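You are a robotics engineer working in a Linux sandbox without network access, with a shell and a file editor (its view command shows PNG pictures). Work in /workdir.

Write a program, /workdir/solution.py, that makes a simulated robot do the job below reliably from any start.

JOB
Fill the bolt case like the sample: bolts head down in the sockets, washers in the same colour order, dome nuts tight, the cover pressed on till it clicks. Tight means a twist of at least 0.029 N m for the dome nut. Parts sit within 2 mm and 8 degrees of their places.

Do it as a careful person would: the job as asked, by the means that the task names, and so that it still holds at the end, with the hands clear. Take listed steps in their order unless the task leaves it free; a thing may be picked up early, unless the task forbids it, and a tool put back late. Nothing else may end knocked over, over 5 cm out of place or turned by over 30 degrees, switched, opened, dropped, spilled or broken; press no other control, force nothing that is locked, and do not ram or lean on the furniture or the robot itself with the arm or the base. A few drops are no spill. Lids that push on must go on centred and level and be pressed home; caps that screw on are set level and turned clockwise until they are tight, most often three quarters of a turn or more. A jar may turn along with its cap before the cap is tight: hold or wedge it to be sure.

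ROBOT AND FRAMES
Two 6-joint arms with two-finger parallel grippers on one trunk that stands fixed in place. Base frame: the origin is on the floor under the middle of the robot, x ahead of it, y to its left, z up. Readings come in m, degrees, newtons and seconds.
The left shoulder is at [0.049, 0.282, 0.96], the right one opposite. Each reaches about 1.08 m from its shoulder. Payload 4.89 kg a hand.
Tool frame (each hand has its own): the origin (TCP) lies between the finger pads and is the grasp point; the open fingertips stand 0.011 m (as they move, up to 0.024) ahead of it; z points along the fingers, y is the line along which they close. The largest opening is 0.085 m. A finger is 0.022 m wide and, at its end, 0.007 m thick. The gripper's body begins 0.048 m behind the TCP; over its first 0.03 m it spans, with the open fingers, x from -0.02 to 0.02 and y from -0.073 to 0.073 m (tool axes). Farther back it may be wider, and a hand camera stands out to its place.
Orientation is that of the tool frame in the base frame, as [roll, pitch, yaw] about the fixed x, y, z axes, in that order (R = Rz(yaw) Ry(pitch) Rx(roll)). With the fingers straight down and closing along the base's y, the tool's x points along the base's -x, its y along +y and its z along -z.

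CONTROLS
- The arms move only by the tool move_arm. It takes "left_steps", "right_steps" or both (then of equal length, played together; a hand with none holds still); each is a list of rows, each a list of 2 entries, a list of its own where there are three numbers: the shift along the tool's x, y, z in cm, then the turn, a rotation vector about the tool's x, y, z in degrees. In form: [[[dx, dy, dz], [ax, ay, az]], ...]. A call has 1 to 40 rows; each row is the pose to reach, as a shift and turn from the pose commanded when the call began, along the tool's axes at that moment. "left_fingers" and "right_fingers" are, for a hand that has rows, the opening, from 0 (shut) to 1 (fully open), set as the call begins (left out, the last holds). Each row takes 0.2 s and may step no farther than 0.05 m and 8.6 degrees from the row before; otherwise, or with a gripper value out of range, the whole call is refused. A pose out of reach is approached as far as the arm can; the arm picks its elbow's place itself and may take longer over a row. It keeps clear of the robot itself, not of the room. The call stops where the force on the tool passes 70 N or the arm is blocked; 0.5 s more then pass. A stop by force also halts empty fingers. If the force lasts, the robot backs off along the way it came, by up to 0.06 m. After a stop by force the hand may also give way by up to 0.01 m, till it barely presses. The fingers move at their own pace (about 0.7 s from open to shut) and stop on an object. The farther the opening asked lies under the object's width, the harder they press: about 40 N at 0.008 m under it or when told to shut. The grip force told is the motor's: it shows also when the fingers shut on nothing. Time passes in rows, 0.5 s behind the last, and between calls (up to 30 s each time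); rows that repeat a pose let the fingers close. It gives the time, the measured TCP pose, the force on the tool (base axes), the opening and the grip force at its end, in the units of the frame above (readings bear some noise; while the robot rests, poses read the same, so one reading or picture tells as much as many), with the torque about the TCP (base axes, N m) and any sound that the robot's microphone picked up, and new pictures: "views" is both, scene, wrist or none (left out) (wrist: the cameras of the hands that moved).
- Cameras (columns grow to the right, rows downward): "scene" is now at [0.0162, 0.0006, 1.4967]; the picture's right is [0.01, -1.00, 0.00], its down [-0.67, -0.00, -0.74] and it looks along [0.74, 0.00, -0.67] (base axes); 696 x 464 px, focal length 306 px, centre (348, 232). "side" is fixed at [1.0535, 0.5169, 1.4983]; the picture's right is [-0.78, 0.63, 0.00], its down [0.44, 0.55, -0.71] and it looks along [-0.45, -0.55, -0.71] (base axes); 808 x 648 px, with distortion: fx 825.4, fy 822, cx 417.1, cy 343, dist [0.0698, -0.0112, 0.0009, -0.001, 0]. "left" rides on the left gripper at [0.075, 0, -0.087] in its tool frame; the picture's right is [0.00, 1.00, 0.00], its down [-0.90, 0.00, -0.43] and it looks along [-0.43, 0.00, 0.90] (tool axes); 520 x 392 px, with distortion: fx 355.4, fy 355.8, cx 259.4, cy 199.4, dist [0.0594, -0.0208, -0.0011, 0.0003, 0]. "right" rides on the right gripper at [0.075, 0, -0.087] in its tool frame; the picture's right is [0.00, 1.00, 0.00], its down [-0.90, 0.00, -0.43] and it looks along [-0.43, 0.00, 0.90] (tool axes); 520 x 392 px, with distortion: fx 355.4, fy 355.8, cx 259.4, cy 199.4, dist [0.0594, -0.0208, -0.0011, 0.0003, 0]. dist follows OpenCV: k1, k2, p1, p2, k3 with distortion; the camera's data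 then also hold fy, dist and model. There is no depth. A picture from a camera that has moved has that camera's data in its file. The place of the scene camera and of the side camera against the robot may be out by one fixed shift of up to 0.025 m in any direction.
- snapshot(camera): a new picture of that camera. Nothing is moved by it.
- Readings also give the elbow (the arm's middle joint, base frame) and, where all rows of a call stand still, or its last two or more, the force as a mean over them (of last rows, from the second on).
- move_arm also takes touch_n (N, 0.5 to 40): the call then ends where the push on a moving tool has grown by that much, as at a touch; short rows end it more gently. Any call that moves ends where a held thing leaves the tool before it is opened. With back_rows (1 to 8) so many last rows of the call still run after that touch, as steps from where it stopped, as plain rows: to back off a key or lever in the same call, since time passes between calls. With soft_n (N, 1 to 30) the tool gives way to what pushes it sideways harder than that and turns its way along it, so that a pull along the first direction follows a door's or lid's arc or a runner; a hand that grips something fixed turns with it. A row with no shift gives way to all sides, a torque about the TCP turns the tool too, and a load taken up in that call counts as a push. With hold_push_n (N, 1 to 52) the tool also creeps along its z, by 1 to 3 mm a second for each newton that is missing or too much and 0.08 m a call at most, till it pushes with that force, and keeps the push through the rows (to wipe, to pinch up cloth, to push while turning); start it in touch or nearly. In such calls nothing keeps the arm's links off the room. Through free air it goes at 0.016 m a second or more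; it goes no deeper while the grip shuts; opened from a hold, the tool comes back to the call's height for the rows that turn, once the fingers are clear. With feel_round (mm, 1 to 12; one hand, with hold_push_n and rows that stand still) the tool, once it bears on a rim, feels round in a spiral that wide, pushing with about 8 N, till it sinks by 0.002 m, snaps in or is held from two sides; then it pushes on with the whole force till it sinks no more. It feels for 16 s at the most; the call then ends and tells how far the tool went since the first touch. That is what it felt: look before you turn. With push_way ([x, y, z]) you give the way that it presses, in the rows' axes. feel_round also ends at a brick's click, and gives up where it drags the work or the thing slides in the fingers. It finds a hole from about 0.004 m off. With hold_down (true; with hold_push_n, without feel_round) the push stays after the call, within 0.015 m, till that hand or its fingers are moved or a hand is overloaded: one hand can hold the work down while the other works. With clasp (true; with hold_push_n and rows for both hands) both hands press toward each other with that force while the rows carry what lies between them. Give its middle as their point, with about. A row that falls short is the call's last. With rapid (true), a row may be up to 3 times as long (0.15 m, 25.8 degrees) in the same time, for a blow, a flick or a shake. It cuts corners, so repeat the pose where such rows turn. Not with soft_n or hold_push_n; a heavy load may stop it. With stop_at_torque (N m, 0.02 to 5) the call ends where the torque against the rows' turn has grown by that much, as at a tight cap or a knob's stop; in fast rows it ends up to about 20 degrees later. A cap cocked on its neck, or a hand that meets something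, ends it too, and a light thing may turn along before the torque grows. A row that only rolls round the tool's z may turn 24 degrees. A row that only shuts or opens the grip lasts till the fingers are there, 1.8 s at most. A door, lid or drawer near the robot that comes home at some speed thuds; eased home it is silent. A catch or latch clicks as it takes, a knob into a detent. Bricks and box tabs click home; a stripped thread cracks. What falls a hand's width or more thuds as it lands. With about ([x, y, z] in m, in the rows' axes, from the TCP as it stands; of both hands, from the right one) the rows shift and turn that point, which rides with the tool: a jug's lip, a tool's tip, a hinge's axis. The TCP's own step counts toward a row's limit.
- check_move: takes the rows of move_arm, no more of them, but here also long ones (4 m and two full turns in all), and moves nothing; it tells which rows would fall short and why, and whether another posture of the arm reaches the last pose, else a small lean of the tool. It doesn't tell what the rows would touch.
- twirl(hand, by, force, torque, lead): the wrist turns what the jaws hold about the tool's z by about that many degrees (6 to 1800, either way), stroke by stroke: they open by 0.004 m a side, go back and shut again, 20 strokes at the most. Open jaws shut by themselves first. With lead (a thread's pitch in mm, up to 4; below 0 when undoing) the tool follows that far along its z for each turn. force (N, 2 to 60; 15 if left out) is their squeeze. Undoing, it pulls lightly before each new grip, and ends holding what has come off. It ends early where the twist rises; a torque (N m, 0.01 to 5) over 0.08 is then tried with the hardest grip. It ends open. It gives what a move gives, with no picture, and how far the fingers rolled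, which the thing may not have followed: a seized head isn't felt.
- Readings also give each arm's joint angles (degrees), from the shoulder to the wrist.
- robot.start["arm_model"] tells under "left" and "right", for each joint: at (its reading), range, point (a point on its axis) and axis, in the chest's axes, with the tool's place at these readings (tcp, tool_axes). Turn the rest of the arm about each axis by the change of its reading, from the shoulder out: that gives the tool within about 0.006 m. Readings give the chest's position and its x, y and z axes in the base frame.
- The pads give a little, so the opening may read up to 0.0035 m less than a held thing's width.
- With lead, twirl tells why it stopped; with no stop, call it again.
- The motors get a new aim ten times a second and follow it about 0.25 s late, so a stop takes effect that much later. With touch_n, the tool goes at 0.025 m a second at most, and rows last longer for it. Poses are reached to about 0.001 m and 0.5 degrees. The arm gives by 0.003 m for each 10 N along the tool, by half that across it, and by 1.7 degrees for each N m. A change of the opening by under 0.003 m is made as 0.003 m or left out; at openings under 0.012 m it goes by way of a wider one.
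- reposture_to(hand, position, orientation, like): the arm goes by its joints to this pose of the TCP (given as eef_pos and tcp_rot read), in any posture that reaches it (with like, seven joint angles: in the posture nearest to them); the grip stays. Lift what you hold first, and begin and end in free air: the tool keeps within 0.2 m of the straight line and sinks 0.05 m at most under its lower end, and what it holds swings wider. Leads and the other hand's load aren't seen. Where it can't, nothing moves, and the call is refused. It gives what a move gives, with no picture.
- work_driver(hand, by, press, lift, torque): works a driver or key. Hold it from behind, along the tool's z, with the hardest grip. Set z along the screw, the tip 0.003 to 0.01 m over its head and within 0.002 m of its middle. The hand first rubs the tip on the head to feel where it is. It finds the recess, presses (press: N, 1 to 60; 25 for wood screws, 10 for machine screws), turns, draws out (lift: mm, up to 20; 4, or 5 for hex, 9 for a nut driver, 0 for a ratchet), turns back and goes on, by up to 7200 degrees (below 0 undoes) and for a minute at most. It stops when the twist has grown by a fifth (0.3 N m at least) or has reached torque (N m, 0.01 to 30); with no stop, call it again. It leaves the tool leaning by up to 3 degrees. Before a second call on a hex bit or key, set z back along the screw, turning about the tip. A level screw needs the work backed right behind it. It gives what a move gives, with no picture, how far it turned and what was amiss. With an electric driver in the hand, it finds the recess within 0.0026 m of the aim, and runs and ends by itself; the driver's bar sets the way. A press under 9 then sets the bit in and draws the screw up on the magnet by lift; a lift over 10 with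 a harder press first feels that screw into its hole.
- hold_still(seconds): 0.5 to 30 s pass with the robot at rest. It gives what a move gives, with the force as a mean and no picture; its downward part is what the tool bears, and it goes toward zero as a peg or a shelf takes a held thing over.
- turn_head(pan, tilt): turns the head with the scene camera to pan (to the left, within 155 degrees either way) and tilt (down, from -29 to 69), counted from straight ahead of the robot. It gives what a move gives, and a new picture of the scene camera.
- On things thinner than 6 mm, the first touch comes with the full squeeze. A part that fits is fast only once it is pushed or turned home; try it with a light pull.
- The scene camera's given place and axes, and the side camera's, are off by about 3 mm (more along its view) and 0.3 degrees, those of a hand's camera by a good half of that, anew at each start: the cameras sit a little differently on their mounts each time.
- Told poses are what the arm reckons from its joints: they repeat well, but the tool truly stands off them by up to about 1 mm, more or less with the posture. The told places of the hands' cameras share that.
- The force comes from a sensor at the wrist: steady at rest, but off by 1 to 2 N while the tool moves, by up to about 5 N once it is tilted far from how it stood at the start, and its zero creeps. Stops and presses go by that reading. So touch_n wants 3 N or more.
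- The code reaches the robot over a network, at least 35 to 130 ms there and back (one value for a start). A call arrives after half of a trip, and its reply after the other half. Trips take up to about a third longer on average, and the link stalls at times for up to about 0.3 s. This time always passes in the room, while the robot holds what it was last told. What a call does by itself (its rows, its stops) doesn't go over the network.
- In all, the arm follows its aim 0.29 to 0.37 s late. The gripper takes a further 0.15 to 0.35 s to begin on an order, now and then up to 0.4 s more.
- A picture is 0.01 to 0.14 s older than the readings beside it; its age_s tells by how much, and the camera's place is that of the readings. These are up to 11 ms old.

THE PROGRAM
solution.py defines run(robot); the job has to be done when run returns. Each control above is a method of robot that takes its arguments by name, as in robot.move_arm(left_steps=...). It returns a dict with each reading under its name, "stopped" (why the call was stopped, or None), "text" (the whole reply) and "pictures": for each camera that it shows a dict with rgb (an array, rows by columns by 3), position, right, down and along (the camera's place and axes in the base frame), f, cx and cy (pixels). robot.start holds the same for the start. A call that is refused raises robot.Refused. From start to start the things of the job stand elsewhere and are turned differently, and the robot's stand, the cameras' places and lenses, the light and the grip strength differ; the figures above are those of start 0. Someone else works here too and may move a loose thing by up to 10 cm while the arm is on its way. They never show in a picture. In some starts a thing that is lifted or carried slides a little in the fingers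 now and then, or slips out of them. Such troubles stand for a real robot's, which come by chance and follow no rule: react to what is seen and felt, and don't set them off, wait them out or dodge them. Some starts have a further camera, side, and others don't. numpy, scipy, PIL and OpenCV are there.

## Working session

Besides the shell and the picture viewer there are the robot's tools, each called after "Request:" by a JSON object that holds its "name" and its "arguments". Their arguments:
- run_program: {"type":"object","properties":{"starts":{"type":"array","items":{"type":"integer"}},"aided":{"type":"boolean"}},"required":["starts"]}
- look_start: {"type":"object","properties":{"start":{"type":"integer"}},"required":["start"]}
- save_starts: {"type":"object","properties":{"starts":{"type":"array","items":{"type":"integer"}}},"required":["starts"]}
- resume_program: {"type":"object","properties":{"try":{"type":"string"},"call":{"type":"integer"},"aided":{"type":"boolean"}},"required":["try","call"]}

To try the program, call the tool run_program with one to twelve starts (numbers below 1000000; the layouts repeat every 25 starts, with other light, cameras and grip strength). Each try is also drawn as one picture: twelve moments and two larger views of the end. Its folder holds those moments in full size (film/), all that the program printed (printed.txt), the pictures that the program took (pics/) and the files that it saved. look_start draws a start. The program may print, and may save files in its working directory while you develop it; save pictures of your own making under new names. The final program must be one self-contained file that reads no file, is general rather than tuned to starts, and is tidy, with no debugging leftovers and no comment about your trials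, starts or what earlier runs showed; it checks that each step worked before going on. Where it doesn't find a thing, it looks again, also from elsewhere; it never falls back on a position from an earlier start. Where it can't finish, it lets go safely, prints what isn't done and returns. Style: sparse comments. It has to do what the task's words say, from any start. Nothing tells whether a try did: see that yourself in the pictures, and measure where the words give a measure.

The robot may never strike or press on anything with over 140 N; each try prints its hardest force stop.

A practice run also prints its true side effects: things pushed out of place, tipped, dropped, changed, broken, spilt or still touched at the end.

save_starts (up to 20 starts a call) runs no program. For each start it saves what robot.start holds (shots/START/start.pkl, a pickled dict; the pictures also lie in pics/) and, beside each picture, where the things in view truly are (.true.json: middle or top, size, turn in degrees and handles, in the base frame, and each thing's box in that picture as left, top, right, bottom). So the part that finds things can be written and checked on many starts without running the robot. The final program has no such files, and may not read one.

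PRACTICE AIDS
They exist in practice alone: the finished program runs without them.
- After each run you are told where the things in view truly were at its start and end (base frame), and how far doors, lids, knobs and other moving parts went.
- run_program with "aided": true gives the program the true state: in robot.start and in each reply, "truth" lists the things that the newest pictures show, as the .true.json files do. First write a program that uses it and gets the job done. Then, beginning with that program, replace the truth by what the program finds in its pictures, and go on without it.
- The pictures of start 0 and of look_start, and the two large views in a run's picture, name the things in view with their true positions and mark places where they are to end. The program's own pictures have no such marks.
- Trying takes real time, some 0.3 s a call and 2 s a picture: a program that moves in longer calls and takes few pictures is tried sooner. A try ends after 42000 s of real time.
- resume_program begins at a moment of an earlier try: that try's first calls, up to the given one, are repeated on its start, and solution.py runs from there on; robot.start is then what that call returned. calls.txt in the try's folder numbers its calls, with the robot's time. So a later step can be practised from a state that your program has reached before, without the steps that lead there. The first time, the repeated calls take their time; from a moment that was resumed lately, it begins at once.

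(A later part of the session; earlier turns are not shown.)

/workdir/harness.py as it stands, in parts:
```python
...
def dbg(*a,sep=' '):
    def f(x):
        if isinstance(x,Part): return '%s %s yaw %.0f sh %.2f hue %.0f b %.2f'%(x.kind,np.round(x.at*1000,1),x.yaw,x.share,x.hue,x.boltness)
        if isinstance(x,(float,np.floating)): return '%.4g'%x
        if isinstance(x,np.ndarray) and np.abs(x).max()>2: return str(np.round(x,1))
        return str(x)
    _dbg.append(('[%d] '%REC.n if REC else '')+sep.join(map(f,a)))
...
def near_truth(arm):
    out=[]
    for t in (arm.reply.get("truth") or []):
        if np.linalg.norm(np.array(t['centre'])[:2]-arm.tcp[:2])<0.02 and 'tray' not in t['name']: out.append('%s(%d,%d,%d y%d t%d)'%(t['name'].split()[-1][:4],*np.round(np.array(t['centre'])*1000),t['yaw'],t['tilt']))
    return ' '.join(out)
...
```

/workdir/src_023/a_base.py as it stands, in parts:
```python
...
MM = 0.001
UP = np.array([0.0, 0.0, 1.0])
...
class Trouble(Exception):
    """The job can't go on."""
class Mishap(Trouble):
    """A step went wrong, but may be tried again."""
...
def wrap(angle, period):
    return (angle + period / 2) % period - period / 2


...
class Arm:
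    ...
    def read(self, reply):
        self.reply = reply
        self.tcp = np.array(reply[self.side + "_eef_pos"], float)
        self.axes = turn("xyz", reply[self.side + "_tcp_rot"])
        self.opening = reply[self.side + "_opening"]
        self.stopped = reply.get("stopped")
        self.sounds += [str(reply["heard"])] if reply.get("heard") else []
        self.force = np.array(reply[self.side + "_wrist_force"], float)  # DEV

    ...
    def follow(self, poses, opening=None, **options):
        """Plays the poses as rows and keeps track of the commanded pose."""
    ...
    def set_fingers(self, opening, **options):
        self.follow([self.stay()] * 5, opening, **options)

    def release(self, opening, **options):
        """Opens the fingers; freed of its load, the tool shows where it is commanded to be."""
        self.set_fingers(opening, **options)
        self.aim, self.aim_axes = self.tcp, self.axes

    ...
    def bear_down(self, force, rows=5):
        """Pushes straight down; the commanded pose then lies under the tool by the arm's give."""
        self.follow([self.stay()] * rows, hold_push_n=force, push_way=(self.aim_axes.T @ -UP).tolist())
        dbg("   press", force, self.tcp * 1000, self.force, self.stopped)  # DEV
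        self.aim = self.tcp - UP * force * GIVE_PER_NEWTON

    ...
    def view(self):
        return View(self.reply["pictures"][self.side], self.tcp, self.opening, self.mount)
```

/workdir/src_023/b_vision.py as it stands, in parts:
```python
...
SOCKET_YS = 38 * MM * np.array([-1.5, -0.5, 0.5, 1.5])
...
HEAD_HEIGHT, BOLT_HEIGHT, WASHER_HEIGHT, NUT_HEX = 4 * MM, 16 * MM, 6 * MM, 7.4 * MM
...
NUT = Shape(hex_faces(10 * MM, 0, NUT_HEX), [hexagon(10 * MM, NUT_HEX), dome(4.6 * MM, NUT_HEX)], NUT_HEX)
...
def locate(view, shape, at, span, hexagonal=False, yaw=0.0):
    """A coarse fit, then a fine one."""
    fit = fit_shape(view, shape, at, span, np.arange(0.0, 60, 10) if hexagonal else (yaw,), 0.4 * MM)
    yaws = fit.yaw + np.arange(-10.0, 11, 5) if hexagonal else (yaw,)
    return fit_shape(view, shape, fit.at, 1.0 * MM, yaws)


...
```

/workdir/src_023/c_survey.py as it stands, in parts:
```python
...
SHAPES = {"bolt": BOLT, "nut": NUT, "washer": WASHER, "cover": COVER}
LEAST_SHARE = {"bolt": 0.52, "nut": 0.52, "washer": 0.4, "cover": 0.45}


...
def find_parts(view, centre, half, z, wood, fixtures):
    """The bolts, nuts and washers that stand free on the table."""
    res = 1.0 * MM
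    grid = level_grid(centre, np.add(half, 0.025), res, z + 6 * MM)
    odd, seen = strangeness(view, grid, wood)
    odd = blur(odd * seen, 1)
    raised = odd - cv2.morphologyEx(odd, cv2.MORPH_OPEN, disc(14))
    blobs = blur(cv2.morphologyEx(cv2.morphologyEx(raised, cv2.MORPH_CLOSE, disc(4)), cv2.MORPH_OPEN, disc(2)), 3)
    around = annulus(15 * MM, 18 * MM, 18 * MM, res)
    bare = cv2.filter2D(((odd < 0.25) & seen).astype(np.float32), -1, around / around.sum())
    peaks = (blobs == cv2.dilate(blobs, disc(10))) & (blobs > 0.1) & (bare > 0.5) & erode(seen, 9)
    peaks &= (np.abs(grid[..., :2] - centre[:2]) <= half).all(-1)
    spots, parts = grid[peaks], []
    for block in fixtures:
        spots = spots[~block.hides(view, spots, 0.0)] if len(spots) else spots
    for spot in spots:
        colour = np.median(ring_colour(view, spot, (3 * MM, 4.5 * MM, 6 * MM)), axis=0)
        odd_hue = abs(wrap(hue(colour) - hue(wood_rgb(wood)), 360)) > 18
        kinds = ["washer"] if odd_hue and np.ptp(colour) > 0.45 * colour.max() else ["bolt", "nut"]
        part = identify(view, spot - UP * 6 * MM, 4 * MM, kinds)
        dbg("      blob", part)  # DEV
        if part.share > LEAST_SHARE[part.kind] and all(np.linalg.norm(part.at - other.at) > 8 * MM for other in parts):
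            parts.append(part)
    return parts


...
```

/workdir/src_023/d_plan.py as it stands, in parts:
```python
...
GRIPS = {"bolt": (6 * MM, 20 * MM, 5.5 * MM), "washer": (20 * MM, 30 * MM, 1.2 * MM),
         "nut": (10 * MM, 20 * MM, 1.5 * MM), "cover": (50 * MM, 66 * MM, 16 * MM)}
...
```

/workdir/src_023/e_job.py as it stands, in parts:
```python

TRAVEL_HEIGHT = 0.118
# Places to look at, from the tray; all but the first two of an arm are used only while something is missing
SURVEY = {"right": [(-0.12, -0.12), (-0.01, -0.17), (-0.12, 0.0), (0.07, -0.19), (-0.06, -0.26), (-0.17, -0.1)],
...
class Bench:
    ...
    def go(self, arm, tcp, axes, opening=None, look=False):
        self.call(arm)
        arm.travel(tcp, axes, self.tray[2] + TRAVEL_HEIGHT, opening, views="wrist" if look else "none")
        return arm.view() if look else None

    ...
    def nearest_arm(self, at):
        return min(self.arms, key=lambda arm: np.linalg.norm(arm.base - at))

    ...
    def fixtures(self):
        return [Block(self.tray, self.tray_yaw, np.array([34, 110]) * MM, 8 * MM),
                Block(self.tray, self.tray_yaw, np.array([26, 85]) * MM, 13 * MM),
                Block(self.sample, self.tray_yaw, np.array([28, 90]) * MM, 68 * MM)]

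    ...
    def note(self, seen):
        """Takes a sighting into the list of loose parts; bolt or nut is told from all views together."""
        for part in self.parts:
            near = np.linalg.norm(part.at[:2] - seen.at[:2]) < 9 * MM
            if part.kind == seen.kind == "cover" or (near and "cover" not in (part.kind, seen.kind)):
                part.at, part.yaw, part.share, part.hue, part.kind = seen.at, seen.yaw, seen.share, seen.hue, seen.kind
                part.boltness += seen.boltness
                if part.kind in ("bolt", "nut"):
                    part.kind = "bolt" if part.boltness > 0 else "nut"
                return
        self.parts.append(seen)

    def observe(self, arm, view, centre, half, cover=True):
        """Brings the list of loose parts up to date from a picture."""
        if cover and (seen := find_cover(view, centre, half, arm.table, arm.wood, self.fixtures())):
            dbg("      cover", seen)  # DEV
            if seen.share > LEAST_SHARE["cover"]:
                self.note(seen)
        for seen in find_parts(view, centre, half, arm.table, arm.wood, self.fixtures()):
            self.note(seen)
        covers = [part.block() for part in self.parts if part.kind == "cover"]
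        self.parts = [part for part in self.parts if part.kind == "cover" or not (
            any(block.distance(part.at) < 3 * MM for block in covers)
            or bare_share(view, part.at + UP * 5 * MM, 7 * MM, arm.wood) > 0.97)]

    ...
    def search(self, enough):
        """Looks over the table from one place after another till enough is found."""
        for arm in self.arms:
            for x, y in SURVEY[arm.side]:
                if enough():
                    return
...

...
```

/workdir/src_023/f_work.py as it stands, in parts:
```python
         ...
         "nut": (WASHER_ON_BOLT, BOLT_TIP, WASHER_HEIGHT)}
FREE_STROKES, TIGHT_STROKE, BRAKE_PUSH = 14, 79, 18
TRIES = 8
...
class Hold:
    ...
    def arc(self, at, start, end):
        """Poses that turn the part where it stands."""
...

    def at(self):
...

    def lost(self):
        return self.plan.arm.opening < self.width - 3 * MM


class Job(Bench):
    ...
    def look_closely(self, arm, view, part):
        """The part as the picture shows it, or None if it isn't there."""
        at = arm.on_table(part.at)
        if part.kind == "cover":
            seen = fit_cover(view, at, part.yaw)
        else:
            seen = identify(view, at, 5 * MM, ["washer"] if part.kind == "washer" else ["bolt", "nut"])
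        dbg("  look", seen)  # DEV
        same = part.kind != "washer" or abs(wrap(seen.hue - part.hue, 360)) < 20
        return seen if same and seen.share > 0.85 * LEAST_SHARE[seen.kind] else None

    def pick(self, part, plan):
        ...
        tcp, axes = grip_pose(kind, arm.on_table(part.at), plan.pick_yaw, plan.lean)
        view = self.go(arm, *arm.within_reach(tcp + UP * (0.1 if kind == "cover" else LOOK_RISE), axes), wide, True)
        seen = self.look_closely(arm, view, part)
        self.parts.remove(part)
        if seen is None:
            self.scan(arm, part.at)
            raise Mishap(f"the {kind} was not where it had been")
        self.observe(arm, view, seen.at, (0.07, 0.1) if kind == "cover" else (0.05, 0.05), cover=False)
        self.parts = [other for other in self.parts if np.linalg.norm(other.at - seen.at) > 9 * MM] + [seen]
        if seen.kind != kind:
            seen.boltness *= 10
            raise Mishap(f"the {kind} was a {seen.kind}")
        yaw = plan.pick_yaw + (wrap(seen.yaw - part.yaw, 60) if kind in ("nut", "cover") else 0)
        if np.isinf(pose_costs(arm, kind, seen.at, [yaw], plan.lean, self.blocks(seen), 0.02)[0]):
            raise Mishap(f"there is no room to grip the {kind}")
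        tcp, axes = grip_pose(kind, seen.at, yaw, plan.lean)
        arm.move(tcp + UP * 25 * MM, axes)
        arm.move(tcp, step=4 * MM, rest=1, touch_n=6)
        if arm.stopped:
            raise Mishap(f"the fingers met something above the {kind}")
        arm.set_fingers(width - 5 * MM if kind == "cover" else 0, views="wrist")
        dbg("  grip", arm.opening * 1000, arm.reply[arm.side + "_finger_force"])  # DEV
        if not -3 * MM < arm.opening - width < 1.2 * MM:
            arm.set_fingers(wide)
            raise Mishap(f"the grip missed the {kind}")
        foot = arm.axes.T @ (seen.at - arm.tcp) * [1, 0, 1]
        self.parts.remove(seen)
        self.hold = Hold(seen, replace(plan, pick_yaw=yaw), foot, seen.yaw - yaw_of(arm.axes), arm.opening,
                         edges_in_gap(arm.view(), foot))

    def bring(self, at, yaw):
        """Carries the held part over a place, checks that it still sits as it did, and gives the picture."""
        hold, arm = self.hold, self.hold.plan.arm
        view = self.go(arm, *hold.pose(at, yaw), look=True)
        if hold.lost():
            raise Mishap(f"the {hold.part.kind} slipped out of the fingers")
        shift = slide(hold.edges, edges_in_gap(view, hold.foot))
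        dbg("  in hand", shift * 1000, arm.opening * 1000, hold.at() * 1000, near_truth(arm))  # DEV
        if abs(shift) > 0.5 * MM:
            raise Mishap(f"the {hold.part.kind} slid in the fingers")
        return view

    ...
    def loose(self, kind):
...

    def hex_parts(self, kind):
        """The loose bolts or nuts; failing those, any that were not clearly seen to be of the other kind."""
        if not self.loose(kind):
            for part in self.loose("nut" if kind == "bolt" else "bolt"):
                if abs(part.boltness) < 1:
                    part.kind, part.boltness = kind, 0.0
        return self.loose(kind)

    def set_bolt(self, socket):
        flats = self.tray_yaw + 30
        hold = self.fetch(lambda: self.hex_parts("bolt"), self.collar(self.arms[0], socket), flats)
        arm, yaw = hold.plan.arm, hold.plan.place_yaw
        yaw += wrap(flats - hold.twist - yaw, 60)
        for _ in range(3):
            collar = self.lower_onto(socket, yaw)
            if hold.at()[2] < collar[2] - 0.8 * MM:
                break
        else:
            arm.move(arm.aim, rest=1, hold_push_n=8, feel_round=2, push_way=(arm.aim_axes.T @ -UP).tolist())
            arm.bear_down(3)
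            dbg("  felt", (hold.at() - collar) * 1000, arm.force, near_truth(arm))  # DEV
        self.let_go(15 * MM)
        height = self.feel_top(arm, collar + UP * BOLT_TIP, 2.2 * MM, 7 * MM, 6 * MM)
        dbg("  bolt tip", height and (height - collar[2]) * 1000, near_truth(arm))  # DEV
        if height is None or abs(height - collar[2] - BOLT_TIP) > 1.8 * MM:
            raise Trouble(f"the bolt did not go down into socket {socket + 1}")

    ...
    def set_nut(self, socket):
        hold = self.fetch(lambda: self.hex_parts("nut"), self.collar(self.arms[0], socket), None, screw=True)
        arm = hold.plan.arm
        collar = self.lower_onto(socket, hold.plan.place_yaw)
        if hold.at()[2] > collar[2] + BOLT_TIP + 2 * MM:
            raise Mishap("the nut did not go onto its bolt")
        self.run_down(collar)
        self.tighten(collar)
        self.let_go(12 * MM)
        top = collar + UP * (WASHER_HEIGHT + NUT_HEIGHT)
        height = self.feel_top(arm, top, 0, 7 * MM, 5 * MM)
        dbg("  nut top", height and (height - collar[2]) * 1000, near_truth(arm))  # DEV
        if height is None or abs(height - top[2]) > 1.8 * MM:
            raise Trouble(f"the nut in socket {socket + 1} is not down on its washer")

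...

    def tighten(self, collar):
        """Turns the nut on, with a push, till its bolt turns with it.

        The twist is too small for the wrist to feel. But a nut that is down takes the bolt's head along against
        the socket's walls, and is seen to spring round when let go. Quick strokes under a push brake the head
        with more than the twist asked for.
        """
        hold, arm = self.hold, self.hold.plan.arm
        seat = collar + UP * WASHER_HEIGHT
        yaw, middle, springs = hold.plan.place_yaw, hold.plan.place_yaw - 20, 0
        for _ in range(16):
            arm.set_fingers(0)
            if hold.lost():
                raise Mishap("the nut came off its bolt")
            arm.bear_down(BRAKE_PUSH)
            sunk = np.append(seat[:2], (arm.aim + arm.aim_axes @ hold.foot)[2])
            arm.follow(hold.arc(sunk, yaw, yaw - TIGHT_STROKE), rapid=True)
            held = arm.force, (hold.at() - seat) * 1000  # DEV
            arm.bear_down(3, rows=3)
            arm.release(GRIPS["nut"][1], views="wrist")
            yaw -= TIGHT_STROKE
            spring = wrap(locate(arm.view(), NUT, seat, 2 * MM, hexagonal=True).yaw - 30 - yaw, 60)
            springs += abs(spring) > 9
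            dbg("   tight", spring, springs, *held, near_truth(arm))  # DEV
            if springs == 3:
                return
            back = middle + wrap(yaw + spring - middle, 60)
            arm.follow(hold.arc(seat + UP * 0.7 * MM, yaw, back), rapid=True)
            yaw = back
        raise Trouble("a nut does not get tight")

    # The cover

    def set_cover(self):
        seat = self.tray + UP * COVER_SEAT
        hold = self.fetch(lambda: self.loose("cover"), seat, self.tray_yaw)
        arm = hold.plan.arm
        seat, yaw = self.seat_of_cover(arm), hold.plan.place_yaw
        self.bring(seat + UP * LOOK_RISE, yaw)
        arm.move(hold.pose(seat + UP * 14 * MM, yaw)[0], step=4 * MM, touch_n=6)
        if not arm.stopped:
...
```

```bash
cd /workdir && python - <<'E'
import re
def sub(f,a,b):
    s=open(f).read(); assert s.count(a)==1,(f,a,s.count(a)); open(f,'w').write(s.replace(a,b))
f='src/a_base.py'
sub(f,'''        self.opening = reply[self.side + "_opening"]
''','''        self.opening, self.squeeze = reply[self.side + "_opening"], reply[self.side + "_finger_force"]
''')
f='src/c_survey.py'
sub(f,'''LEAST_SHARE = {"bolt": 0.52, "nut": 0.52, "washer": 0.4, "cover": 0.45}
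''','''# How much of the edges a shape has to explain: to be found from afar, and to be confirmed from close by
FOUND_SHARE = {"bolt": 0.52, "nut": 0.52, "washer": 0.4, "cover": 0.55}
CLOSE_SHARE = {"bolt": 0.4, "nut": 0.33, "washer": 0.22, "cover": 0.38}
''')
sub(f,'part.share > LEAST_SHARE[part.kind]','part.share > FOUND_SHARE[part.kind]')
f='src/e_job.py'
sub(f,'seen.share > LEAST_SHARE["cover"]','seen.share > FOUND_SHARE["cover"]')
sub(f,'''                part.at, part.yaw, part.share, part.hue, part.kind = seen.at, seen.yaw, seen.share, seen.hue, seen.kind
                part.boltness += seen.boltness
''','''                part.at, part.yaw, part.hue, part.kind = seen.at, seen.yaw, seen.hue, seen.kind
                part.share = max(part.share, seen.share)
                part.boltness += seen.boltness
''')
sub(f,'''        for seen in find_parts(view, centre, half, arm.table, arm.wood, self.fixtures()):
            self.note(seen)
''','''        for seen in find_parts(view, centre, half, arm.table, arm.wood, self.fixtures()):
            if np.linalg.norm(seen.at - self.nearest_arm(seen.at).base) < GRIP_REACH:
                self.note(seen)
''')
sub(f,'TRAVEL_HEIGHT = 0.118\n','TRAVEL_HEIGHT, GRIP_REACH = 0.118, 1.0\n')
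f='src/f_work.py'
sub(f,'FREE_STROKES, TIGHT_STROKE, BRAKE_PUSH = 14, 79, 18','FREE_STROKES, TIGHT_STROKE, BRAKE_PUSH = 14, 79, 15')
sub(f,'self.width - 3 * MM\n','self.width - 2 * MM\n')
sub(f,'seen.share > 0.85 * LEAST_SHARE[seen.kind]','seen.share > CLOSE_SHARE[seen.kind]')
sub(f,'''        self.parts = [other for other in self.parts if np.linalg.norm(other.at - seen.at) > 9 * MM] + [seen]
''','''        seen.share = max(seen.share, part.share)
        self.parts = [other for other in self.parts if np.linalg.norm(other.at - seen.at) > 9 * MM] + [seen]
''')
sub(f,'arm.opening * 1000, arm.reply[arm.side + "_finger_force"])','arm.opening * 1000, arm.squeeze)')
sub(f,'if abs(shift) > 0.5 * MM:','if hold.part.kind != "cover" and abs(shift) > 0.5 * MM:')
sub(f,'''    def hex_parts(self, kind):
        """The loose bolts or nuts; failing those, any that were not clearly seen to be of the other kind."""
''','''    def hex_parts(self, kind, socket):
        """The surest of the loose bolts or nuts; failing those, any not clearly seen to be of the other kind."""
''')
sub(f,'''        return self.loose(kind)

''','''        return sorted(self.loose(kind), key=lambda part: -part.share)[:len(SOCKET_YS) - socket]

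''')
sub(f,'self.hex_parts("bolt")','self.hex_parts("bolt", socket)')
sub(f,'self.hex_parts("nut")','self.hex_parts("nut", socket)')
s=open(f).read()
a=s.index('    def tighten(self, collar):'); b=s.index('    # The cover\n')
s=s[:a]+'''    def tighten(self, collar):
        """Turns the nut on, with a push, till its bolt turns with it.

        The twist is too small for the wrist to feel. But a nut that is down takes the bolt's head along against
        the socket's walls, and is seen to spring back when let go. Quick strokes under a push brake the head
        with more than the twist asked for, as long as the fingers don't slide down onto the washer.
        """
        hold, arm = self.hold, self.hold.plan.arm
        seat = collar + UP * WASHER_HEIGHT
        yaw = start = hold.plan.place_yaw
        push_per_squeeze, springs = 0.42, 0
        for _ in range(16):
            arm.follow(hold.arc(seat + UP * 1.7 * MM, yaw, start), rapid=True)
            arm.set_fingers(0)
            if hold.lost():
                raise Mishap("the nut came off its bolt")
            z0 = (hold.at() - seat)[2] * 1000  # DEV
            arm.bear_down(min(push_per_squeeze * arm.squeeze, BRAKE_PUSH), rows=3)
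            sunk, yaw = np.append(seat[:2], (arm.aim + arm.aim_axes @ hold.foot)[2]), start - TIGHT_STROKE
            arm.follow(hold.arc(sunk, start, yaw), rapid=True)
            on_washer = hold.at()[2] < seat[2] - 0.7 * MM
            held = arm.squeeze, arm.force, z0, (hold.at() - seat) * 1000  # DEV
            arm.bear_down(2, rows=3)
            arm.release(GRIPS["nut"][1], views="wrist")
            spring = wrap(locate(arm.view(), NUT, seat, 2 * MM, hexagonal=True).yaw - 30 - yaw, 60)
            if on_washer:
                push_per_squeeze *= 0.85
            elif spring > 9:
                springs += 1
            dbg("   tight", spring, springs, *held, near_truth(arm))  # DEV
            if springs == 3:
                return
            start = hold.plan.place_yaw - 20 + wrap(yaw + spring - hold.plan.place_yaw + 20, 60)
        raise Trouble("a nut does not get tight")

'''+s[b:]
open(f,'w').write(s)
E
sh mk.sh; cat > t6.py <<'E'
import re,sys
for d in sys.argv[1:]:
    print(d); tot=None
    for l in open(d+'/debug.txt'):
        b=re.search(r'bolt\(\S+ y(-?\d+) t(\d+)',l); n=re.search(r'nut\(\S+ y(-?\d+) t(\d+)',l); w=re.search(r'wash\(\S+ y(-?\d+) t(\d+)',l)
        if 'pick nut' in l: lean=l.split()[-3]; off=None
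        if not(n and (b or w)): continue
        if b and w: off=int(w[1])-int(b[1])
        if b: by=int(b[1])
        else: by=int(w[1])-(off or 0)
        rel=int(n[1])-by
        if ' touch ' in l: tot=0; last=rel; out=[]
        elif 'stroke' in l: tot+=(last-rel+60)%360-60; last=rel
        elif 'tight' in l:
            tot+=(last-rel+120)%360-120; last=rel; v=re.findall(r'-?\d+\.?\d*(?:e-?\d+)?',l.split('tight')[1])
            out.append('%d(s%.0f %.1f>%.1f%s)'%(tot,float(v[0]),float(v[6]),float(v[9]),' t'+n[2] if int(n[2])>2 else '')); g=v[2]
        elif 'nut top' in l: tot+=(last-rel+120)%360-120; print('  ',tot,'lean',lean,'grip',g,'bolt',(by%60)-30,' '.join(out))
E
```

```text
(no output)
```

Request:
{"name": "run_program", "arguments": {"starts": [2,6,7,8,9,10,14,16,18,20,21,22], "aided": true}}

```text
start 2: the program ran to its end; ended at 1079 s after 457 calls; force stops 0; side effects: none; picture: runs/026_start2/film.png
truly, at the start (base frame, m): short plate bolt middle [0.833, 0.203, 0.808], turned 121.0 degrees; blue trim washer middle [0.746, 0.175, 0.803], turned 81.0 degrees; short plate bolt middle [0.677, 0.217, 0.808], turned 168.0 degrees; red trim washer middle [0.695, -0.213, 0.803], turned 168.0 degrees; short plate bolt middle [0.893, 0.197, 0.808], turned -120.0 degrees; purple trim washer middle [0.687, 0.132, 0.803], turned -166.0 degrees; short plate bolt middle [0.901, -0.162, 0.808], turned 154.0 degrees; green trim washer middle [0.793, 0.284, 0.803], turned -128.0 degrees; dome nut middle [0.737, -0.167, 0.806], turned 64.0 degrees; dome nut middle [0.869, -0.235, 0.806], turned 37.0 degrees; dome nut middle [0.768, -0.229, 0.806], turned 64.0 degrees; dome nut middle [0.866, -0.133, 0.806], turned 162.0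 degrees; clear case cover middle [0.708, -0.029, 0.817], turned -93.0 degrees; bolt case tray middle [0.8, -0.005, 0.81], turned -90.0 degrees; finished sample middle [0.895, -0.005, 0.834], turned -90.0 degrees
truly, at the end (base frame, m): short plate bolt middle [0.8, 0.052, 0.821], turned -94.0 degrees; blue trim washer middle [0.8, 0.052, 0.82], turned -99.0 degrees; short plate bolt middle [0.8, -0.062, 0.821], turned -93.0 degrees; red trim washer middle [0.8, 0.014, 0.82], turned -3.0 degrees; short plate bolt middle [0.8, -0.024, 0.821], turned 27.0 degrees; purple trim washer middle [0.8, -0.023, 0.82], turned 12.0 degrees; short plate bolt middle [0.8, 0.014, 0.821], turned -34.0 degrees; green trim washer middle [0.8, -0.061, 0.82], turned -32.0 degrees; dome nut middle [0.8, -0.062, 0.829], turned 156.0 degrees; dome nut middle [0.8, -0.024, 0.829], turned -158.0 degrees; dome nut middle [0.8, 0.014, 0.829], turned -147.0 degrees; dome nut middle [0.8, 0.052, 0.829], turned -53.0 degrees; clear case cover middle [0.8, -0.005, 0.824], turned -90.0 degrees
truly, parts that move: parcel scale tare button slides from 0 (shut) to 2 (open) mm: -0 at the start, -0 to -0 on the way, -0 at the end
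The case is filled and closed.

start 6: the program ran to its end; ended at 1095 s after 506 calls; force stops 0; side effects: none; picture: runs/026_start6/film.png
truly, at the start (base frame, m): short plate bolt middle [0.665, 0.003, 0.808], turned 46.0 degrees; blue trim washer middle [0.77, 0.162, 0.803], turned -53.0 degrees; short plate bolt middle [0.877, 0.123, 0.808], turned 130.0 degrees; red trim washer middle [0.725, 0.141, 0.803], turned 71.0 degrees; short plate bolt middle [0.673, 0.154, 0.808], turned 154.0 degrees; purple trim washer middle [0.814, 0.139, 0.803], turned 48.0 degrees; short plate bolt middle [0.922, 0.118, 0.808], turned 60.0 degrees; green trim washer middle [0.889, 0.081, 0.803], turned 105.0 degrees; dome nut middle [0.765, -0.254, 0.806], turned 137.0 degrees; dome nut middle [0.717, -0.248, 0.806], turned -3.0 degrees; dome nut middle [0.907, -0.284, 0.806], turned 137.0 degrees; dome nut middle [0.718, -0.278, 0.806], turned 122.0 degrees; clear case cover middle [0.703, -0.119, 0.817], turned -96.0 degrees
truly, at the end (base frame, m): short plate bolt middle [0.8, -0.112, 0.821], turned -152.0 degrees; blue trim washer middle [0.8, 0.003, 0.82], turned 126.0 degrees; short plate bolt middle [0.8, -0.036, 0.821], turned -93.0 degrees; red trim washer middle [0.8, -0.036, 0.82], turned 175.0 degrees; short plate bolt middle [0.8, -0.074, 0.821], turned -34.0 degrees; purple trim washer middle [0.8, -0.074, 0.82], turned -149.0 degrees; short plate bolt middle [0.8, 0.002, 0.821], turned -153.0 degrees; green trim washer middle [0.8, -0.112, 0.82], turned -47.0 degrees; dome nut middle [0.8, -0.074, 0.829], turned -53.0 degrees; dome nut middle [0.8, -0.036, 0.829], turned 73.0 degrees; dome nut middle [0.8, -0.112, 0.829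], turned -48.0 degrees; dome nut middle [0.8, 0.002, 0.829], turned -94.0 degrees; clear case cover middle [0.8, -0.055, 0.824], turned -90.0 degrees
truly, parts that move: parcel scale tare button slides from 0 (shut) to 2 (open) mm: -0 at the start, -0 to -0 on the way, -0 at the end
The case is filled and closed.

start 7: the program ran to its end; ended at 1135 s after 454 calls; force stops 0; side effects: none; picture: runs/026_start7/film.png
truly, at the start (base frame, m): short plate bolt middle [0.83, -0.159, 0.808], turned 138.0 degrees; blue trim washer middle [0.718, 0.144, 0.803], turned -161.0 degrees; short plate bolt middle [0.734, 0.279, 0.808], turned -97.0 degrees; red trim washer middle [0.9, 0.183, 0.803], turned 20.0 degrees; short plate bolt middle [0.875, 0.112, 0.808], turned 148.0 degrees; purple trim washer middle [0.716, 0.057, 0.803], turned 126.0 degrees; short plate bolt middle [0.778, 0.16, 0.808], turned -94.0 degrees; green trim washer middle [0.836, 0.304, 0.803], turned 140.0 degrees; dome nut middle [0.79, -0.209, 0.806], turned -23.0 degrees; dome nut middle [0.754, -0.198, 0.806], turned -16.0 degrees; dome nut middle [0.886, -0.244, 0.806], turned 18.0 degrees; dome nut middle [0.754, -0.152, 0.806], turned -172.0 degrees; clear case cover middle [0.699, -0.064, 0.817], turned -94.0 degrees; bolt case tray middle [0.8, -0.005, 0.81], turned -90.0 degrees; finished sample middle [0.895, -0.005, 0.834], turned -90.0 degrees
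truly, at the end (base frame, m): short plate bolt middle [0.8, -0.063, 0.821], turned -153.0 degrees; blue trim washer middle [0.8, 0.051, 0.82], turned 76.0 degrees; short plate bolt middle [0.8, 0.013, 0.821], turned 146.0 degrees; red trim washer middle [0.8, 0.013, 0.82], turned -104.0 degrees; short plate bolt middle [0.8, 0.051, 0.821], turned 86.0 degrees; purple trim washer middle [0.8, -0.024, 0.82], turned -44.0 degrees; short plate bolt middle [0.8, -0.025, 0.821], turned 146.0 degrees; green trim washer middle [0.8, -0.063, 0.82], turned -180.0 degrees; dome nut middle [0.8, 0.013, 0.829], turned -150.0 degrees; dome nut middle [0.8, -0.025, 0.829], turned -145.0 degrees; dome nut middle [0.8, 0.051, 0.829], turned -88.0 degrees; dome nut middle [0.8, -0.063, 0.829], turned -132.0 degrees; clear case cover middle [0.8, -0.006, 0.824], turned -90.0 degrees
truly, parts that move: parcel scale tare button slides from 0 (shut) to 2 (open) mm: -0 at the start, -0 to -0 on the way, -0 at the end; navy box lid turns from 0 (shut) to 150 (open) degrees: -0 at the start, -0 to -0 on the way, -0 at the end
The case is filled and closed.

start 8: the program ran to its end; ended at 1074 s after 441 calls; force stops 0; side effects: none; picture: runs/026_start8/film.png
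truly, at the start (base frame, m): short plate bolt middle [0.964, 0.217, 0.808], turned -83.0 degrees; blue trim washer middle [0.801, 0.184, 0.803], turned -160.0 degrees; short plate bolt middle [0.711, -0.018, 0.808], turned 64.0 degrees; red trim washer middle [0.882, 0.297, 0.803], turned 141.0 degrees; short plate bolt middle [0.927, -0.129, 0.808], turned -20.0 degrees; purple trim washer middle [0.731, 0.149, 0.803], turned 107.0 degrees; short plate bolt middle [0.769, 0.265, 0.808], turned 36.0 degrees; green trim washer middle [0.885, 0.207, 0.803], turned -62.0 degrees; dome nut middle [0.821, -0.198, 0.806], turned 85.0 degrees; dome nut middle [0.778, 0.112, 0.806], turned -8.0 degrees; dome nut middle [0.901, -0.176, 0.806], turned -8.0 degrees; dome nut middle [0.754, -0.241, 0.806], turned 35.0 degrees; clear case cover middle [0.767, -0.005, 0.817], turned -85.0 degrees
truly, at the end (base frame, m): short plate bolt middle [0.85, -0.024, 0.821], turned 146.0 degrees; blue trim washer middle [0.85, 0.051, 0.82], turned 21.0 degrees; short plate bolt middle [0.85, -0.062, 0.821], turned -153.0 degrees; red trim washer middle [0.85, 0.014, 0.82], turned 1.0 degrees; short plate bolt middle [0.85, 0.052, 0.821], turned 86.0 degrees; purple trim washer middle [0.85, -0.023, 0.82], turned -30.0 degrees; short plate bolt middle [0.85, 0.014, 0.821], turned -95.0 degrees; green trim washer middle [0.85, -0.062, 0.82], turned 97.0 degrees; dome nut middle [0.85, -0.024, 0.829], turned -35.0 degrees; dome nut middle [0.85, 0.052, 0.829], turned -139.0 degrees; dome nut middle [0.85, 0.014, 0.829], turned -156.0 degrees; dome nut middle [0.85, -0.062, 0.829], turned -166.0 degrees; clear case cover middle [0.85, -0.005, 0.824], turned -90.0 degrees
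truly, parts that move: parcel scale tare button slides from 0 (shut) to 2 (open) mm: -0 at the start, -0 to -0 on the way, -0 at the end; navy box lid turns from 0 (shut) to 150 (open) degrees: -0 at the start, -0 to -0 on the way, -0 at the end
The case is filled and closed.

start 9: the program ran to its end; ended at 1131 s after 483 calls; force stops 0; side effects: none; picture: runs/026_start9/film.png
truly, at the start (base frame, m): short plate bolt middle [0.801, 0.28, 0.808], turned -32.0 degrees; blue trim washer middle [0.738, 0.274, 0.803], turned -91.0 degrees; short plate bolt middle [0.833, 0.352, 0.808], turned 41.0 degrees; red trim washer middle [0.883, 0.162, 0.803], turned -177.0 degrees; short plate bolt middle [0.855, 0.21, 0.808], turned -26.0 degrees; purple trim washer middle [0.904, 0.247, 0.803], turned 0.0 degrees; short plate bolt middle [0.876, -0.076, 0.808], turned 111.0 degrees; green trim washer middle [0.817, 0.197, 0.803], turned 178.0 degrees; dome nut middle [0.695, -0.05, 0.806], turned -147.0 degrees; dome nut middle [0.791, -0.089, 0.806], turned 172.0 degrees; dome nut middle [0.7, -0.084, 0.806], turned 119.0 degrees; dome nut middle [0.681, -0.143, 0.806], turned -118.0 degrees; clear case cover middle [0.703, 0.076, 0.817], turned 69.0 degrees; bolt case tray middle [0.8, 0.045, 0.81], turned -90.0 degrees
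truly, at the end (base frame, m): short plate bolt middle [0.8, 0.064, 0.821], turned -153.0 degrees; blue trim washer middle [0.8, 0.102, 0.82], turned 75.0 degrees; short plate bolt middle [0.8, 0.026, 0.821], turned -92.0 degrees; red trim washer middle [0.8, 0.065, 0.82], turned 136.0 degrees; short plate bolt middle [0.8, -0.012, 0.821], turned -154.0 degrees; purple trim washer middle [0.799, 0.026, 0.82], turned -134.0 degrees; short plate bolt middle [0.8, 0.102, 0.821], turned -93.0 degrees; green trim washer middle [0.8, -0.011, 0.82], turned 57.0 degrees; dome nut middle [0.8, 0.026, 0.829], turned 59.0 degrees; dome nut middle [0.8, 0.102, 0.829], turned 41.0 degrees; dome nut middle [0.8, 0.064, 0.829], turned -29.0 degrees; dome nut middle [0.8, -0.012, 0.829], turned 102.0 degrees; clear case cover middle [0.8, 0.045, 0.824], turned 90.0 degrees
truly, parts that move: parcel scale tare button slides from 0 (shut) to 2 (open) mm: -0 at the start, -0 to -0 on the way, -0 at the end; navy box lid turns from 0 (shut) to 150 (open) degrees: -0 at the start, -0 to -0 on the way, -0 at the end
The case is filled and closed.

start 10: the program ran to its end; ended at 1093 s after 474 calls; force stops 0; side effects: none; picture: runs/026_start10/film.png
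truly, at the start (base frame, m): short plate bolt middle [0.817, 0.185, 0.808], turned 120.0 degrees; blue trim washer middle [0.749, 0.212, 0.803], turned 38.0 degrees; short plate bolt middle [0.796, 0.27, 0.808], turned 62.0 degrees; red trim washer middle [0.743, 0.254, 0.803], turned 18.0 degrees; short plate bolt middle [0.82, 0.238, 0.808], turned 21.0 degrees; purple trim washer middle [0.746, 0.307, 0.803], turned -140.0 degrees; short plate bolt middle [0.864, -0.079, 0.808], turned 35.0 degrees; green trim washer middle [0.864, 0.243, 0.803], turned -15.0 degrees; dome nut middle [0.758, -0.123, 0.806], turned -11.0 degrees; dome nut middle [0.909, -0.109, 0.806], turned -113.0 degrees; dome nut middle [0.874, 0.168, 0.806], turned -13.0 degrees; dome nut middle [0.673, -0.143, 0.806], turned -59.0 degrees; clear case cover middle [0.703, 0.043, 0.817], turned -84.0 degrees; bolt case tray middle [0.8, 0.045, 0.81], turned -90.0 degrees; finished sample middle [0.895, 0.045, 0.834], turned -90.0 degrees; ink pad middle [1.03, -0.135, 0.808], turned -90.0 degrees
truly, at the end (base frame, m): short plate bolt middle [0.8, 0.063, 0.821], turned 35.0 degrees; blue trim washer middle [0.8, 0.101, 0.82], turned -87.0 degrees; short plate bolt middle [0.8, -0.013, 0.821], turned 147.0 degrees; red trim washer middle [0.8, 0.064, 0.82], turned -54.0 degrees; short plate bolt middle [0.801, 0.025, 0.821], turned -153.0 degrees; purple trim washer middle [0.8, 0.026, 0.82], turned 24.0 degrees; short plate bolt middle [0.8, 0.101, 0.821], turned -94.0 degrees; green trim washer middle [0.8, -0.012, 0.82], turned 80.0 degrees; dome nut middle [0.801, 0.025, 0.829], turned 159.0 degrees; dome nut middle [0.8, 0.063, 0.829], turned 165.0 degrees; dome nut middle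 [0.8, 0.101, 0.829], turned -138.0 degrees; dome nut middle [0.8, -0.013, 0.829], turned 36.0 degrees; clear case cover middle [0.8, 0.044, 0.824], turned -90.0 degrees
truly, parts that move: parcel scale tare button slides from 0 (shut) to 2 (open) mm: -0 at the start, -0 to -0 on the way, -0 at the end
The case is filled and closed.

start 14: the program ran to its end; ended at 1183 s after 486 calls; force stops 0; side effects: none; picture: runs/026_start14/film.png
truly, at the start (base frame, m): short plate bolt middle [0.727, 0.263, 0.808], turned 143.0 degrees; blue trim washer middle [0.673, 0.19, 0.803], turned 129.0 degrees; short plate bolt middle [0.824, 0.122, 0.808], turned 135.0 degrees; red trim washer middle [0.813, 0.2, 0.803], turned -162.0 degrees; short plate bolt middle [0.623, -0.005, 0.808], turned -56.0 degrees; purple trim washer middle [0.682, 0.282, 0.803], turned -19.0 degrees; short plate bolt middle [0.805, -0.174, 0.808], turned -170.0 degrees; green trim washer middle [0.76, 0.208, 0.803], turned -177.0 degrees; dome nut middle [0.678, -0.236, 0.806], turned -137.0 degrees; dome nut middle [0.605, -0.145, 0.806], turned -78.0 degrees; dome nut middle [0.617, -0.078, 0.806], turned -171.0 degrees; dome nut middle [0.742, -0.172, 0.806], turned -113.0 degrees; clear case cover middle [0.67, -0.12, 0.817], turned 94.0 degrees; bolt case tray middle [0.75, -0.005, 0.81], turned -90.0 degrees
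truly, at the end (base frame, m): short plate bolt middle [0.75, -0.024, 0.821], turned -34.0 degrees; blue trim washer middle [0.75, 0.052, 0.82], turned -56.0 degrees; short plate bolt middle [0.75, 0.051, 0.821], turned 27.0 degrees; red trim washer middle [0.751, 0.014, 0.82], turned 15.0 degrees; short plate bolt middle [0.75, 0.013, 0.821], turned 146.0 degrees; purple trim washer middle [0.75, -0.024, 0.82], turned 143.0 degrees; short plate bolt middle [0.75, -0.063, 0.821], turned 146.0 degrees; green trim washer middle [0.75, -0.063, 0.82], turned 101.0 degrees; dome nut middle [0.75, 0.013, 0.829], turned 9.0 degrees; dome nut middle [0.75, -0.063, 0.829], turned -155.0 degrees; dome nut middle [0.75, 0.051, 0.829], turned -23.0 degrees; dome nut middle [0.75, -0.024, 0.829], turned 36.0 degrees; clear case cover middle [0.75, -0.006, 0.824], turned 90.0 degrees
truly, parts that move: parcel scale tare button slides from 0 (shut) to 2 (open) mm: -0 at the start, -0 to -0 on the way, -0 at the end
The case is filled and closed.

start 16: the program ran to its end; ended at 318 s after 95 calls; force stops 0; side effects: none; picture: runs/026_start16/film.png
truly, at the start (base frame, m): short plate bolt middle [0.911, 0.19, 0.808], turned -94.0 degrees; blue trim washer middle [0.828, 0.235, 0.803], turned 81.0 degrees; short plate bolt middle [0.896, 0.316, 0.808], turned -26.0 degrees; red trim washer middle [0.771, 0.398, 0.803], turned 50.0 degrees; short plate bolt middle [0.847, -0.006, 0.808], turned 161.0 degrees; purple trim washer middle [0.68, 0.271, 0.803], turned 20.0 degrees; short plate bolt middle [0.906, -0.081, 0.808], turned 97.0 degrees; green trim washer middle [0.84, 0.179, 0.803], turned -135.0 degrees; dome nut middle [0.792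, 0.245, 0.806], turned 65.0 degrees; dome nut middle [0.848, -0.111, 0.806], turned 4.0 degrees; dome nut middle [0.719, -0.111, 0.806], turned -50.0 degrees; dome nut middle [0.869, -0.19, 0.806], turned 21.0 degrees; clear case cover middle [0.694, 0.063, 0.817], turned -83.0 degrees; bolt case tray middle [0.8, 0.045, 0.81], turned -90.0 degrees
truly, at the end (base frame, m): short plate bolt middle [0.8, 0.026, 0.821], turned -149.0 degrees; blue trim washer middle [0.828, 0.235, 0.803], turned 81.0 degrees; short plate bolt middle [0.799, -0.012, 0.821], turned -30.0 degrees; red trim washer middle [0.771, 0.398, 0.803], turned 50.0 degrees; short plate bolt middle [0.847, -0.006, 0.808], turned 161.0 degrees; purple trim washer middle [0.68, 0.271, 0.803], turned 20.0 degrees; short plate bolt middle [0.799, 0.064, 0.821], turned 30.0 degrees; green trim washer middle [0.84, 0.179, 0.803], turned -135.0 degrees; dome nut middle [0.792, 0.245, 0.806], turned 65.0 degrees; dome nut middle [0.848, -0.111, 0.806], turned 4.0 degrees; dome nut middle [0.719, -0.111, 0.806], turned -50.0 degrees; dome nut middle [0.869, -0.19, 0.806], turned 21.0 degrees; clear case cover middle [0.694, 0.063, 0.817], turned -83.0 degrees
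truly, parts that move: parcel scale tare button slides from 0 (shut) to 2 (open) mm: -0 at the start, -0 to -0 on the way, -0 at the end
Stopped: a bolt is out of reach. Not done: bolt 4, washer 1, washer 2, washer 3, washer 4, nut 1, nut 2, nut 3, nut 4, set the cover on, press the cover home.

start 18: the program ran to its end; ended at 1097 s after 460 calls; force stops 0; side effects: none; picture: runs/026_start18/film.png
truly, at the start (base frame, m): short plate bolt middle [0.926, 0.059, 0.808], turned 179.0 degrees; blue trim washer middle [0.907, 0.096, 0.803], turned 92.0 degrees; short plate bolt middle [0.775, -0.187, 0.808], turned -85.0 degrees; red trim washer middle [0.868, 0.204, 0.803], turned 137.0 degrees; short plate bolt middle [0.953, -0.245, 0.808], turned -141.0 degrees; purple trim washer middle [0.938, 0.157, 0.803], turned -84.0 degrees; short plate bolt middle [0.871, 0.167, 0.808], turned 40.0 degrees; green trim washer middle [0.894, 0.057, 0.803], turned -167.0 degrees; dome nut middle [0.808, -0.197, 0.806], turned 123.0 degrees; dome nut middle [0.836, -0.159, 0.806], turned -22.0 degrees; dome nut middle [0.824, -0.231, 0.806], turned -106.0 degrees; dome nut middle [0.885, -0.244, 0.806], turned 98.0 degrees; clear case cover middle [0.82, -0.029, 0.817], turned 87.0 degrees
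truly, at the end (base frame, m): short plate bolt middle [0.9, -0.086, 0.821], turned 26.0 degrees; blue trim washer middle [0.9, -0.049, 0.82], turned -30.0 degrees; short plate bolt middle [0.9, -0.162, 0.821], turned 147.0 degrees; red trim washer middle [0.9, -0.086, 0.82], turned 13.0 degrees; short plate bolt middle [0.9, -0.124, 0.821], turned 87.0 degrees; purple trim washer middle [0.9, -0.124, 0.82], turned 169.0 degrees; short plate bolt middle [0.9, -0.048, 0.821], turned -93.0 degrees; green trim washer middle [0.9, -0.163, 0.82], turned 38.0 degrees; dome nut middle [0.9, -0.086, 0.829], turned -11.0 degrees; dome nut middle [0.9, -0.124, 0.829], turned -161.0 degrees; dome nut middle [0.9, -0.048, 0.829], turned -160.0 degrees; dome nut middle [0.9, -0.162, 0.829], turned -39.0 degrees; clear case cover middle [0.9, -0.105, 0.824], turned 90.0 degrees
truly, parts that move: parcel scale tare button slides from 0 (shut) to 2 (open) mm: -0 at the start, -0 to -0 on the way, -0 at the end; navy box lid turns from 0 (shut) to 150 (open) degrees: -0 at the start, -0 to -0 on the way, -0 at the end
The case is filled and closed.

start 20: the program ran to its end; ended at 1153 s after 466 calls; force stops 0; side effects: none; picture: runs/026_start20/film.png
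truly, at the start (base frame, m): short plate bolt middle [0.797, 0.202, 0.808], turned -97.0 degrees; blue trim washer middle [0.966, 0.177, 0.803], turned -173.0 degrees; short plate bolt middle [0.918, 0.18, 0.808], turned -32.0 degrees; red trim washer middle [0.873, 0.281, 0.803], turned -175.0 degrees; short plate bolt middle [0.811, 0.25, 0.808], turned -80.0 degrees; purple trim washer middle [0.865, 0.321, 0.803], turned -13.0 degrees; short plate bolt middle [0.958, 0.247, 0.808], turned -74.0 degrees; green trim washer middle [0.816, 0.34, 0.803], turned -122.0 degrees; dome nut middle [0.781, -0.06, 0.806], turned 84.0 degrees; dome nut middle [0.853, -0.116, 0.806], turned -103.0 degrees; dome nut middle [0.888, -0.094, 0.806], turned -74.0 degrees; dome nut middle [0.913, -0.137, 0.806], turned 105.0 degrees; clear case cover middle [0.813, 0.072, 0.817], turned -97.0 degrees
truly, at the end (base frame, m): short plate bolt middle [0.9, 0.064, 0.821], turned -153.0 degrees; blue trim washer middle [0.9, 0.103, 0.82], turned -144.0 degrees; short plate bolt middle [0.9, 0.102, 0.821], turned -30.0 degrees; red trim washer middle [0.9, 0.064, 0.82], turned 109.0 degrees; short plate bolt middle [0.9, -0.012, 0.821], turned 147.0 degrees; purple trim washer middle [0.9, 0.026, 0.82], turned -100.0 degrees; short plate bolt middle [0.9, 0.026, 0.821], turned 146.0 degrees; green trim washer middle [0.899, -0.012, 0.82], turned 108.0 degrees; dome nut middle [0.849, 0.03, 0.805], turned 141.0 degrees; dome nut middle [0.9, -0.012, 0.829], turned 150.0 degrees; dome nut middle [0.9, 0.026, 0.829], turned -147.0 degrees; dome nut middle [0.9, 0.064, 0.829], turned 26.0 degrees; clear case cover middle [0.813, 0.072, 0.817], turned -97.0 degrees
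truly, parts that move: parcel scale tare button slides from 0 (shut) to 2 (open) mm: -0 at the start, -0 to -0 on the way, -0 at the end
Stopped: a nut is out of reach. Not done: nut 4, set the cover on, press the cover home.

start 21: the program ran to its end; ended at 1312 s after 499 calls; force stops 0; side effects: none; picture: runs/026_start21/film.png
truly, at the start (base frame, m): short plate bolt middle [0.863, -0.121, 0.808], turned 99.0 degrees; blue trim washer middle [0.946, 0.23, 0.803], turned -136.0 degrees; short plate bolt middle [0.915, -0.107, 0.808], turned 9.0 degrees; red trim washer middle [0.947, 0.187, 0.803], turned -147.0 degrees; short plate bolt middle [0.933, 0.313, 0.808], turned 133.0 degrees; purple trim washer middle [0.807, 0.242, 0.803], turned 16.0 degrees; short plate bolt middle [0.807, 0.157, 0.808], turned -108.0 degrees; green trim washer middle [0.846, 0.157, 0.803], turned -27.0 degrees; dome nut middle [0.896, -0.142, 0.806], turned 23.0 degrees; dome nut middle [0.772, -0.14, 0.806], turned -95.0 degrees; dome nut middle [0.985, 0.156, 0.806], turned 8.0 degrees; dome nut middle [0.84, -0.077, 0.806], turned -120.0 degrees; clear case cover middle [0.811, 0.045, 0.817], turned -90.0 degrees; bolt case tray middle [0.9, 0.045, 0.81], turned -90.0 degrees
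truly, at the end (base frame, m): short plate bolt middle [0.901, -0.012, 0.821], turned -152.0 degrees; blue trim washer middle [0.9, 0.103, 0.82], turned -151.0 degrees; short plate bolt middle [0.901, 0.102, 0.821], turned 30.0 degrees; red trim washer middle [0.9, 0.064, 0.82], turned -69.0 degrees; short plate bolt middle [0.9, 0.026, 0.821], turned 26.0 degrees; purple trim washer middle [0.901, 0.026, 0.82], turned -120.0 degrees; short plate bolt middle [0.901, 0.064, 0.821], turned 27.0 degrees; green trim washer middle [0.9, -0.012, 0.82], turned 96.0 degrees; dome nut middle [0.901, 0.064, 0.829], turned 78.0 degrees; dome nut middle [0.9, 0.026, 0.829], turned 145.0 degrees; dome nut middle [0.985, 0.156, 0.806], turned 8.0 degrees; dome nut middle [0.901, -0.012, 0.829], turned 13.0 degrees; clear case cover middle [0.811, 0.045, 0.817], turned -90.0 degrees
truly, parts that move: parcel scale tare button slides from 0 (shut) to 2 (open) mm: -0 at the start, -0 to -0 on the way, -0 at the end
Stopped: a nut is out of reach. Not done: nut 4, set the cover on, press the cover home.

start 22: the program ran to its end; ended at 1103 s after 458 calls; force stops 0; side effects: none; picture: runs/026_start22/film.png
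truly, at the start (base frame, m): short plate bolt middle [0.849, 0.175, 0.808], turned -102.0 degrees; blue trim washer middle [0.759, 0.233, 0.803], turned -152.0 degrees; short plate bolt middle [0.845, 0.206, 0.808], turned -148.0 degrees; red trim washer middle [0.719, 0.238, 0.803], turned -178.0 degrees; short plate bolt middle [0.828, -0.164, 0.808], turned -33.0 degrees; purple trim washer middle [0.74, 0.336, 0.803], turned -17.0 degrees; short plate bolt middle [0.776, -0.118, 0.808], turned -95.0 degrees; green trim washer middle [0.83, 0.248, 0.803], turned 142.0 degrees; dome nut middle [0.823, -0.092, 0.806], turned 132.0 degrees; dome nut middle [0.802, 0.205, 0.806], turned -78.0 degrees; dome nut middle [0.689, -0.059, 0.806], turned 174.0 degrees; dome nut middle [0.701, -0.101, 0.806], turned 84.0 degrees; clear case cover middle [0.7, 0.074, 0.817], turned -96.0 degrees; bolt case tray middle [0.8, 0.045, 0.81], turned -90.0 degrees
truly, at the end (base frame, m): short plate bolt middle [0.8, 0.102, 0.821], turned 148.0 degrees; blue trim washer middle [0.801, 0.102, 0.82], turned 64.0 degrees; short plate bolt middle [0.8, 0.064, 0.821], turned 27.0 degrees; red trim washer middle [0.801, 0.064, 0.82], turned -20.0 degrees; short plate bolt middle [0.8, 0.026, 0.821], turned -153.0 degrees; purple trim washer middle [0.8, 0.025, 0.82], turned -153.0 degrees; short plate bolt middle [0.8, -0.012, 0.821], turned -93.0 degrees; green trim washer middle [0.801, -0.013, 0.82], turned 126.0 degrees; dome nut middle [0.8, 0.102, 0.829], turned 49.0 degrees; dome nut middle [0.8, 0.026, 0.829], turned 142.0 degrees; dome nut middle [0.8, -0.012, 0.829], turned 169.0 degrees; dome nut middle [0.8, 0.064, 0.829], turned -87.0 degrees; clear case cover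 middle [0.8, 0.045, 0.824], turned -90.0 degrees
truly, parts that move: parcel scale tare button slides from 0 (shut) to 2 (open) mm: -0 at the start, -0 to -0 on the way, -0 at the end
The case is filled and closed.
```

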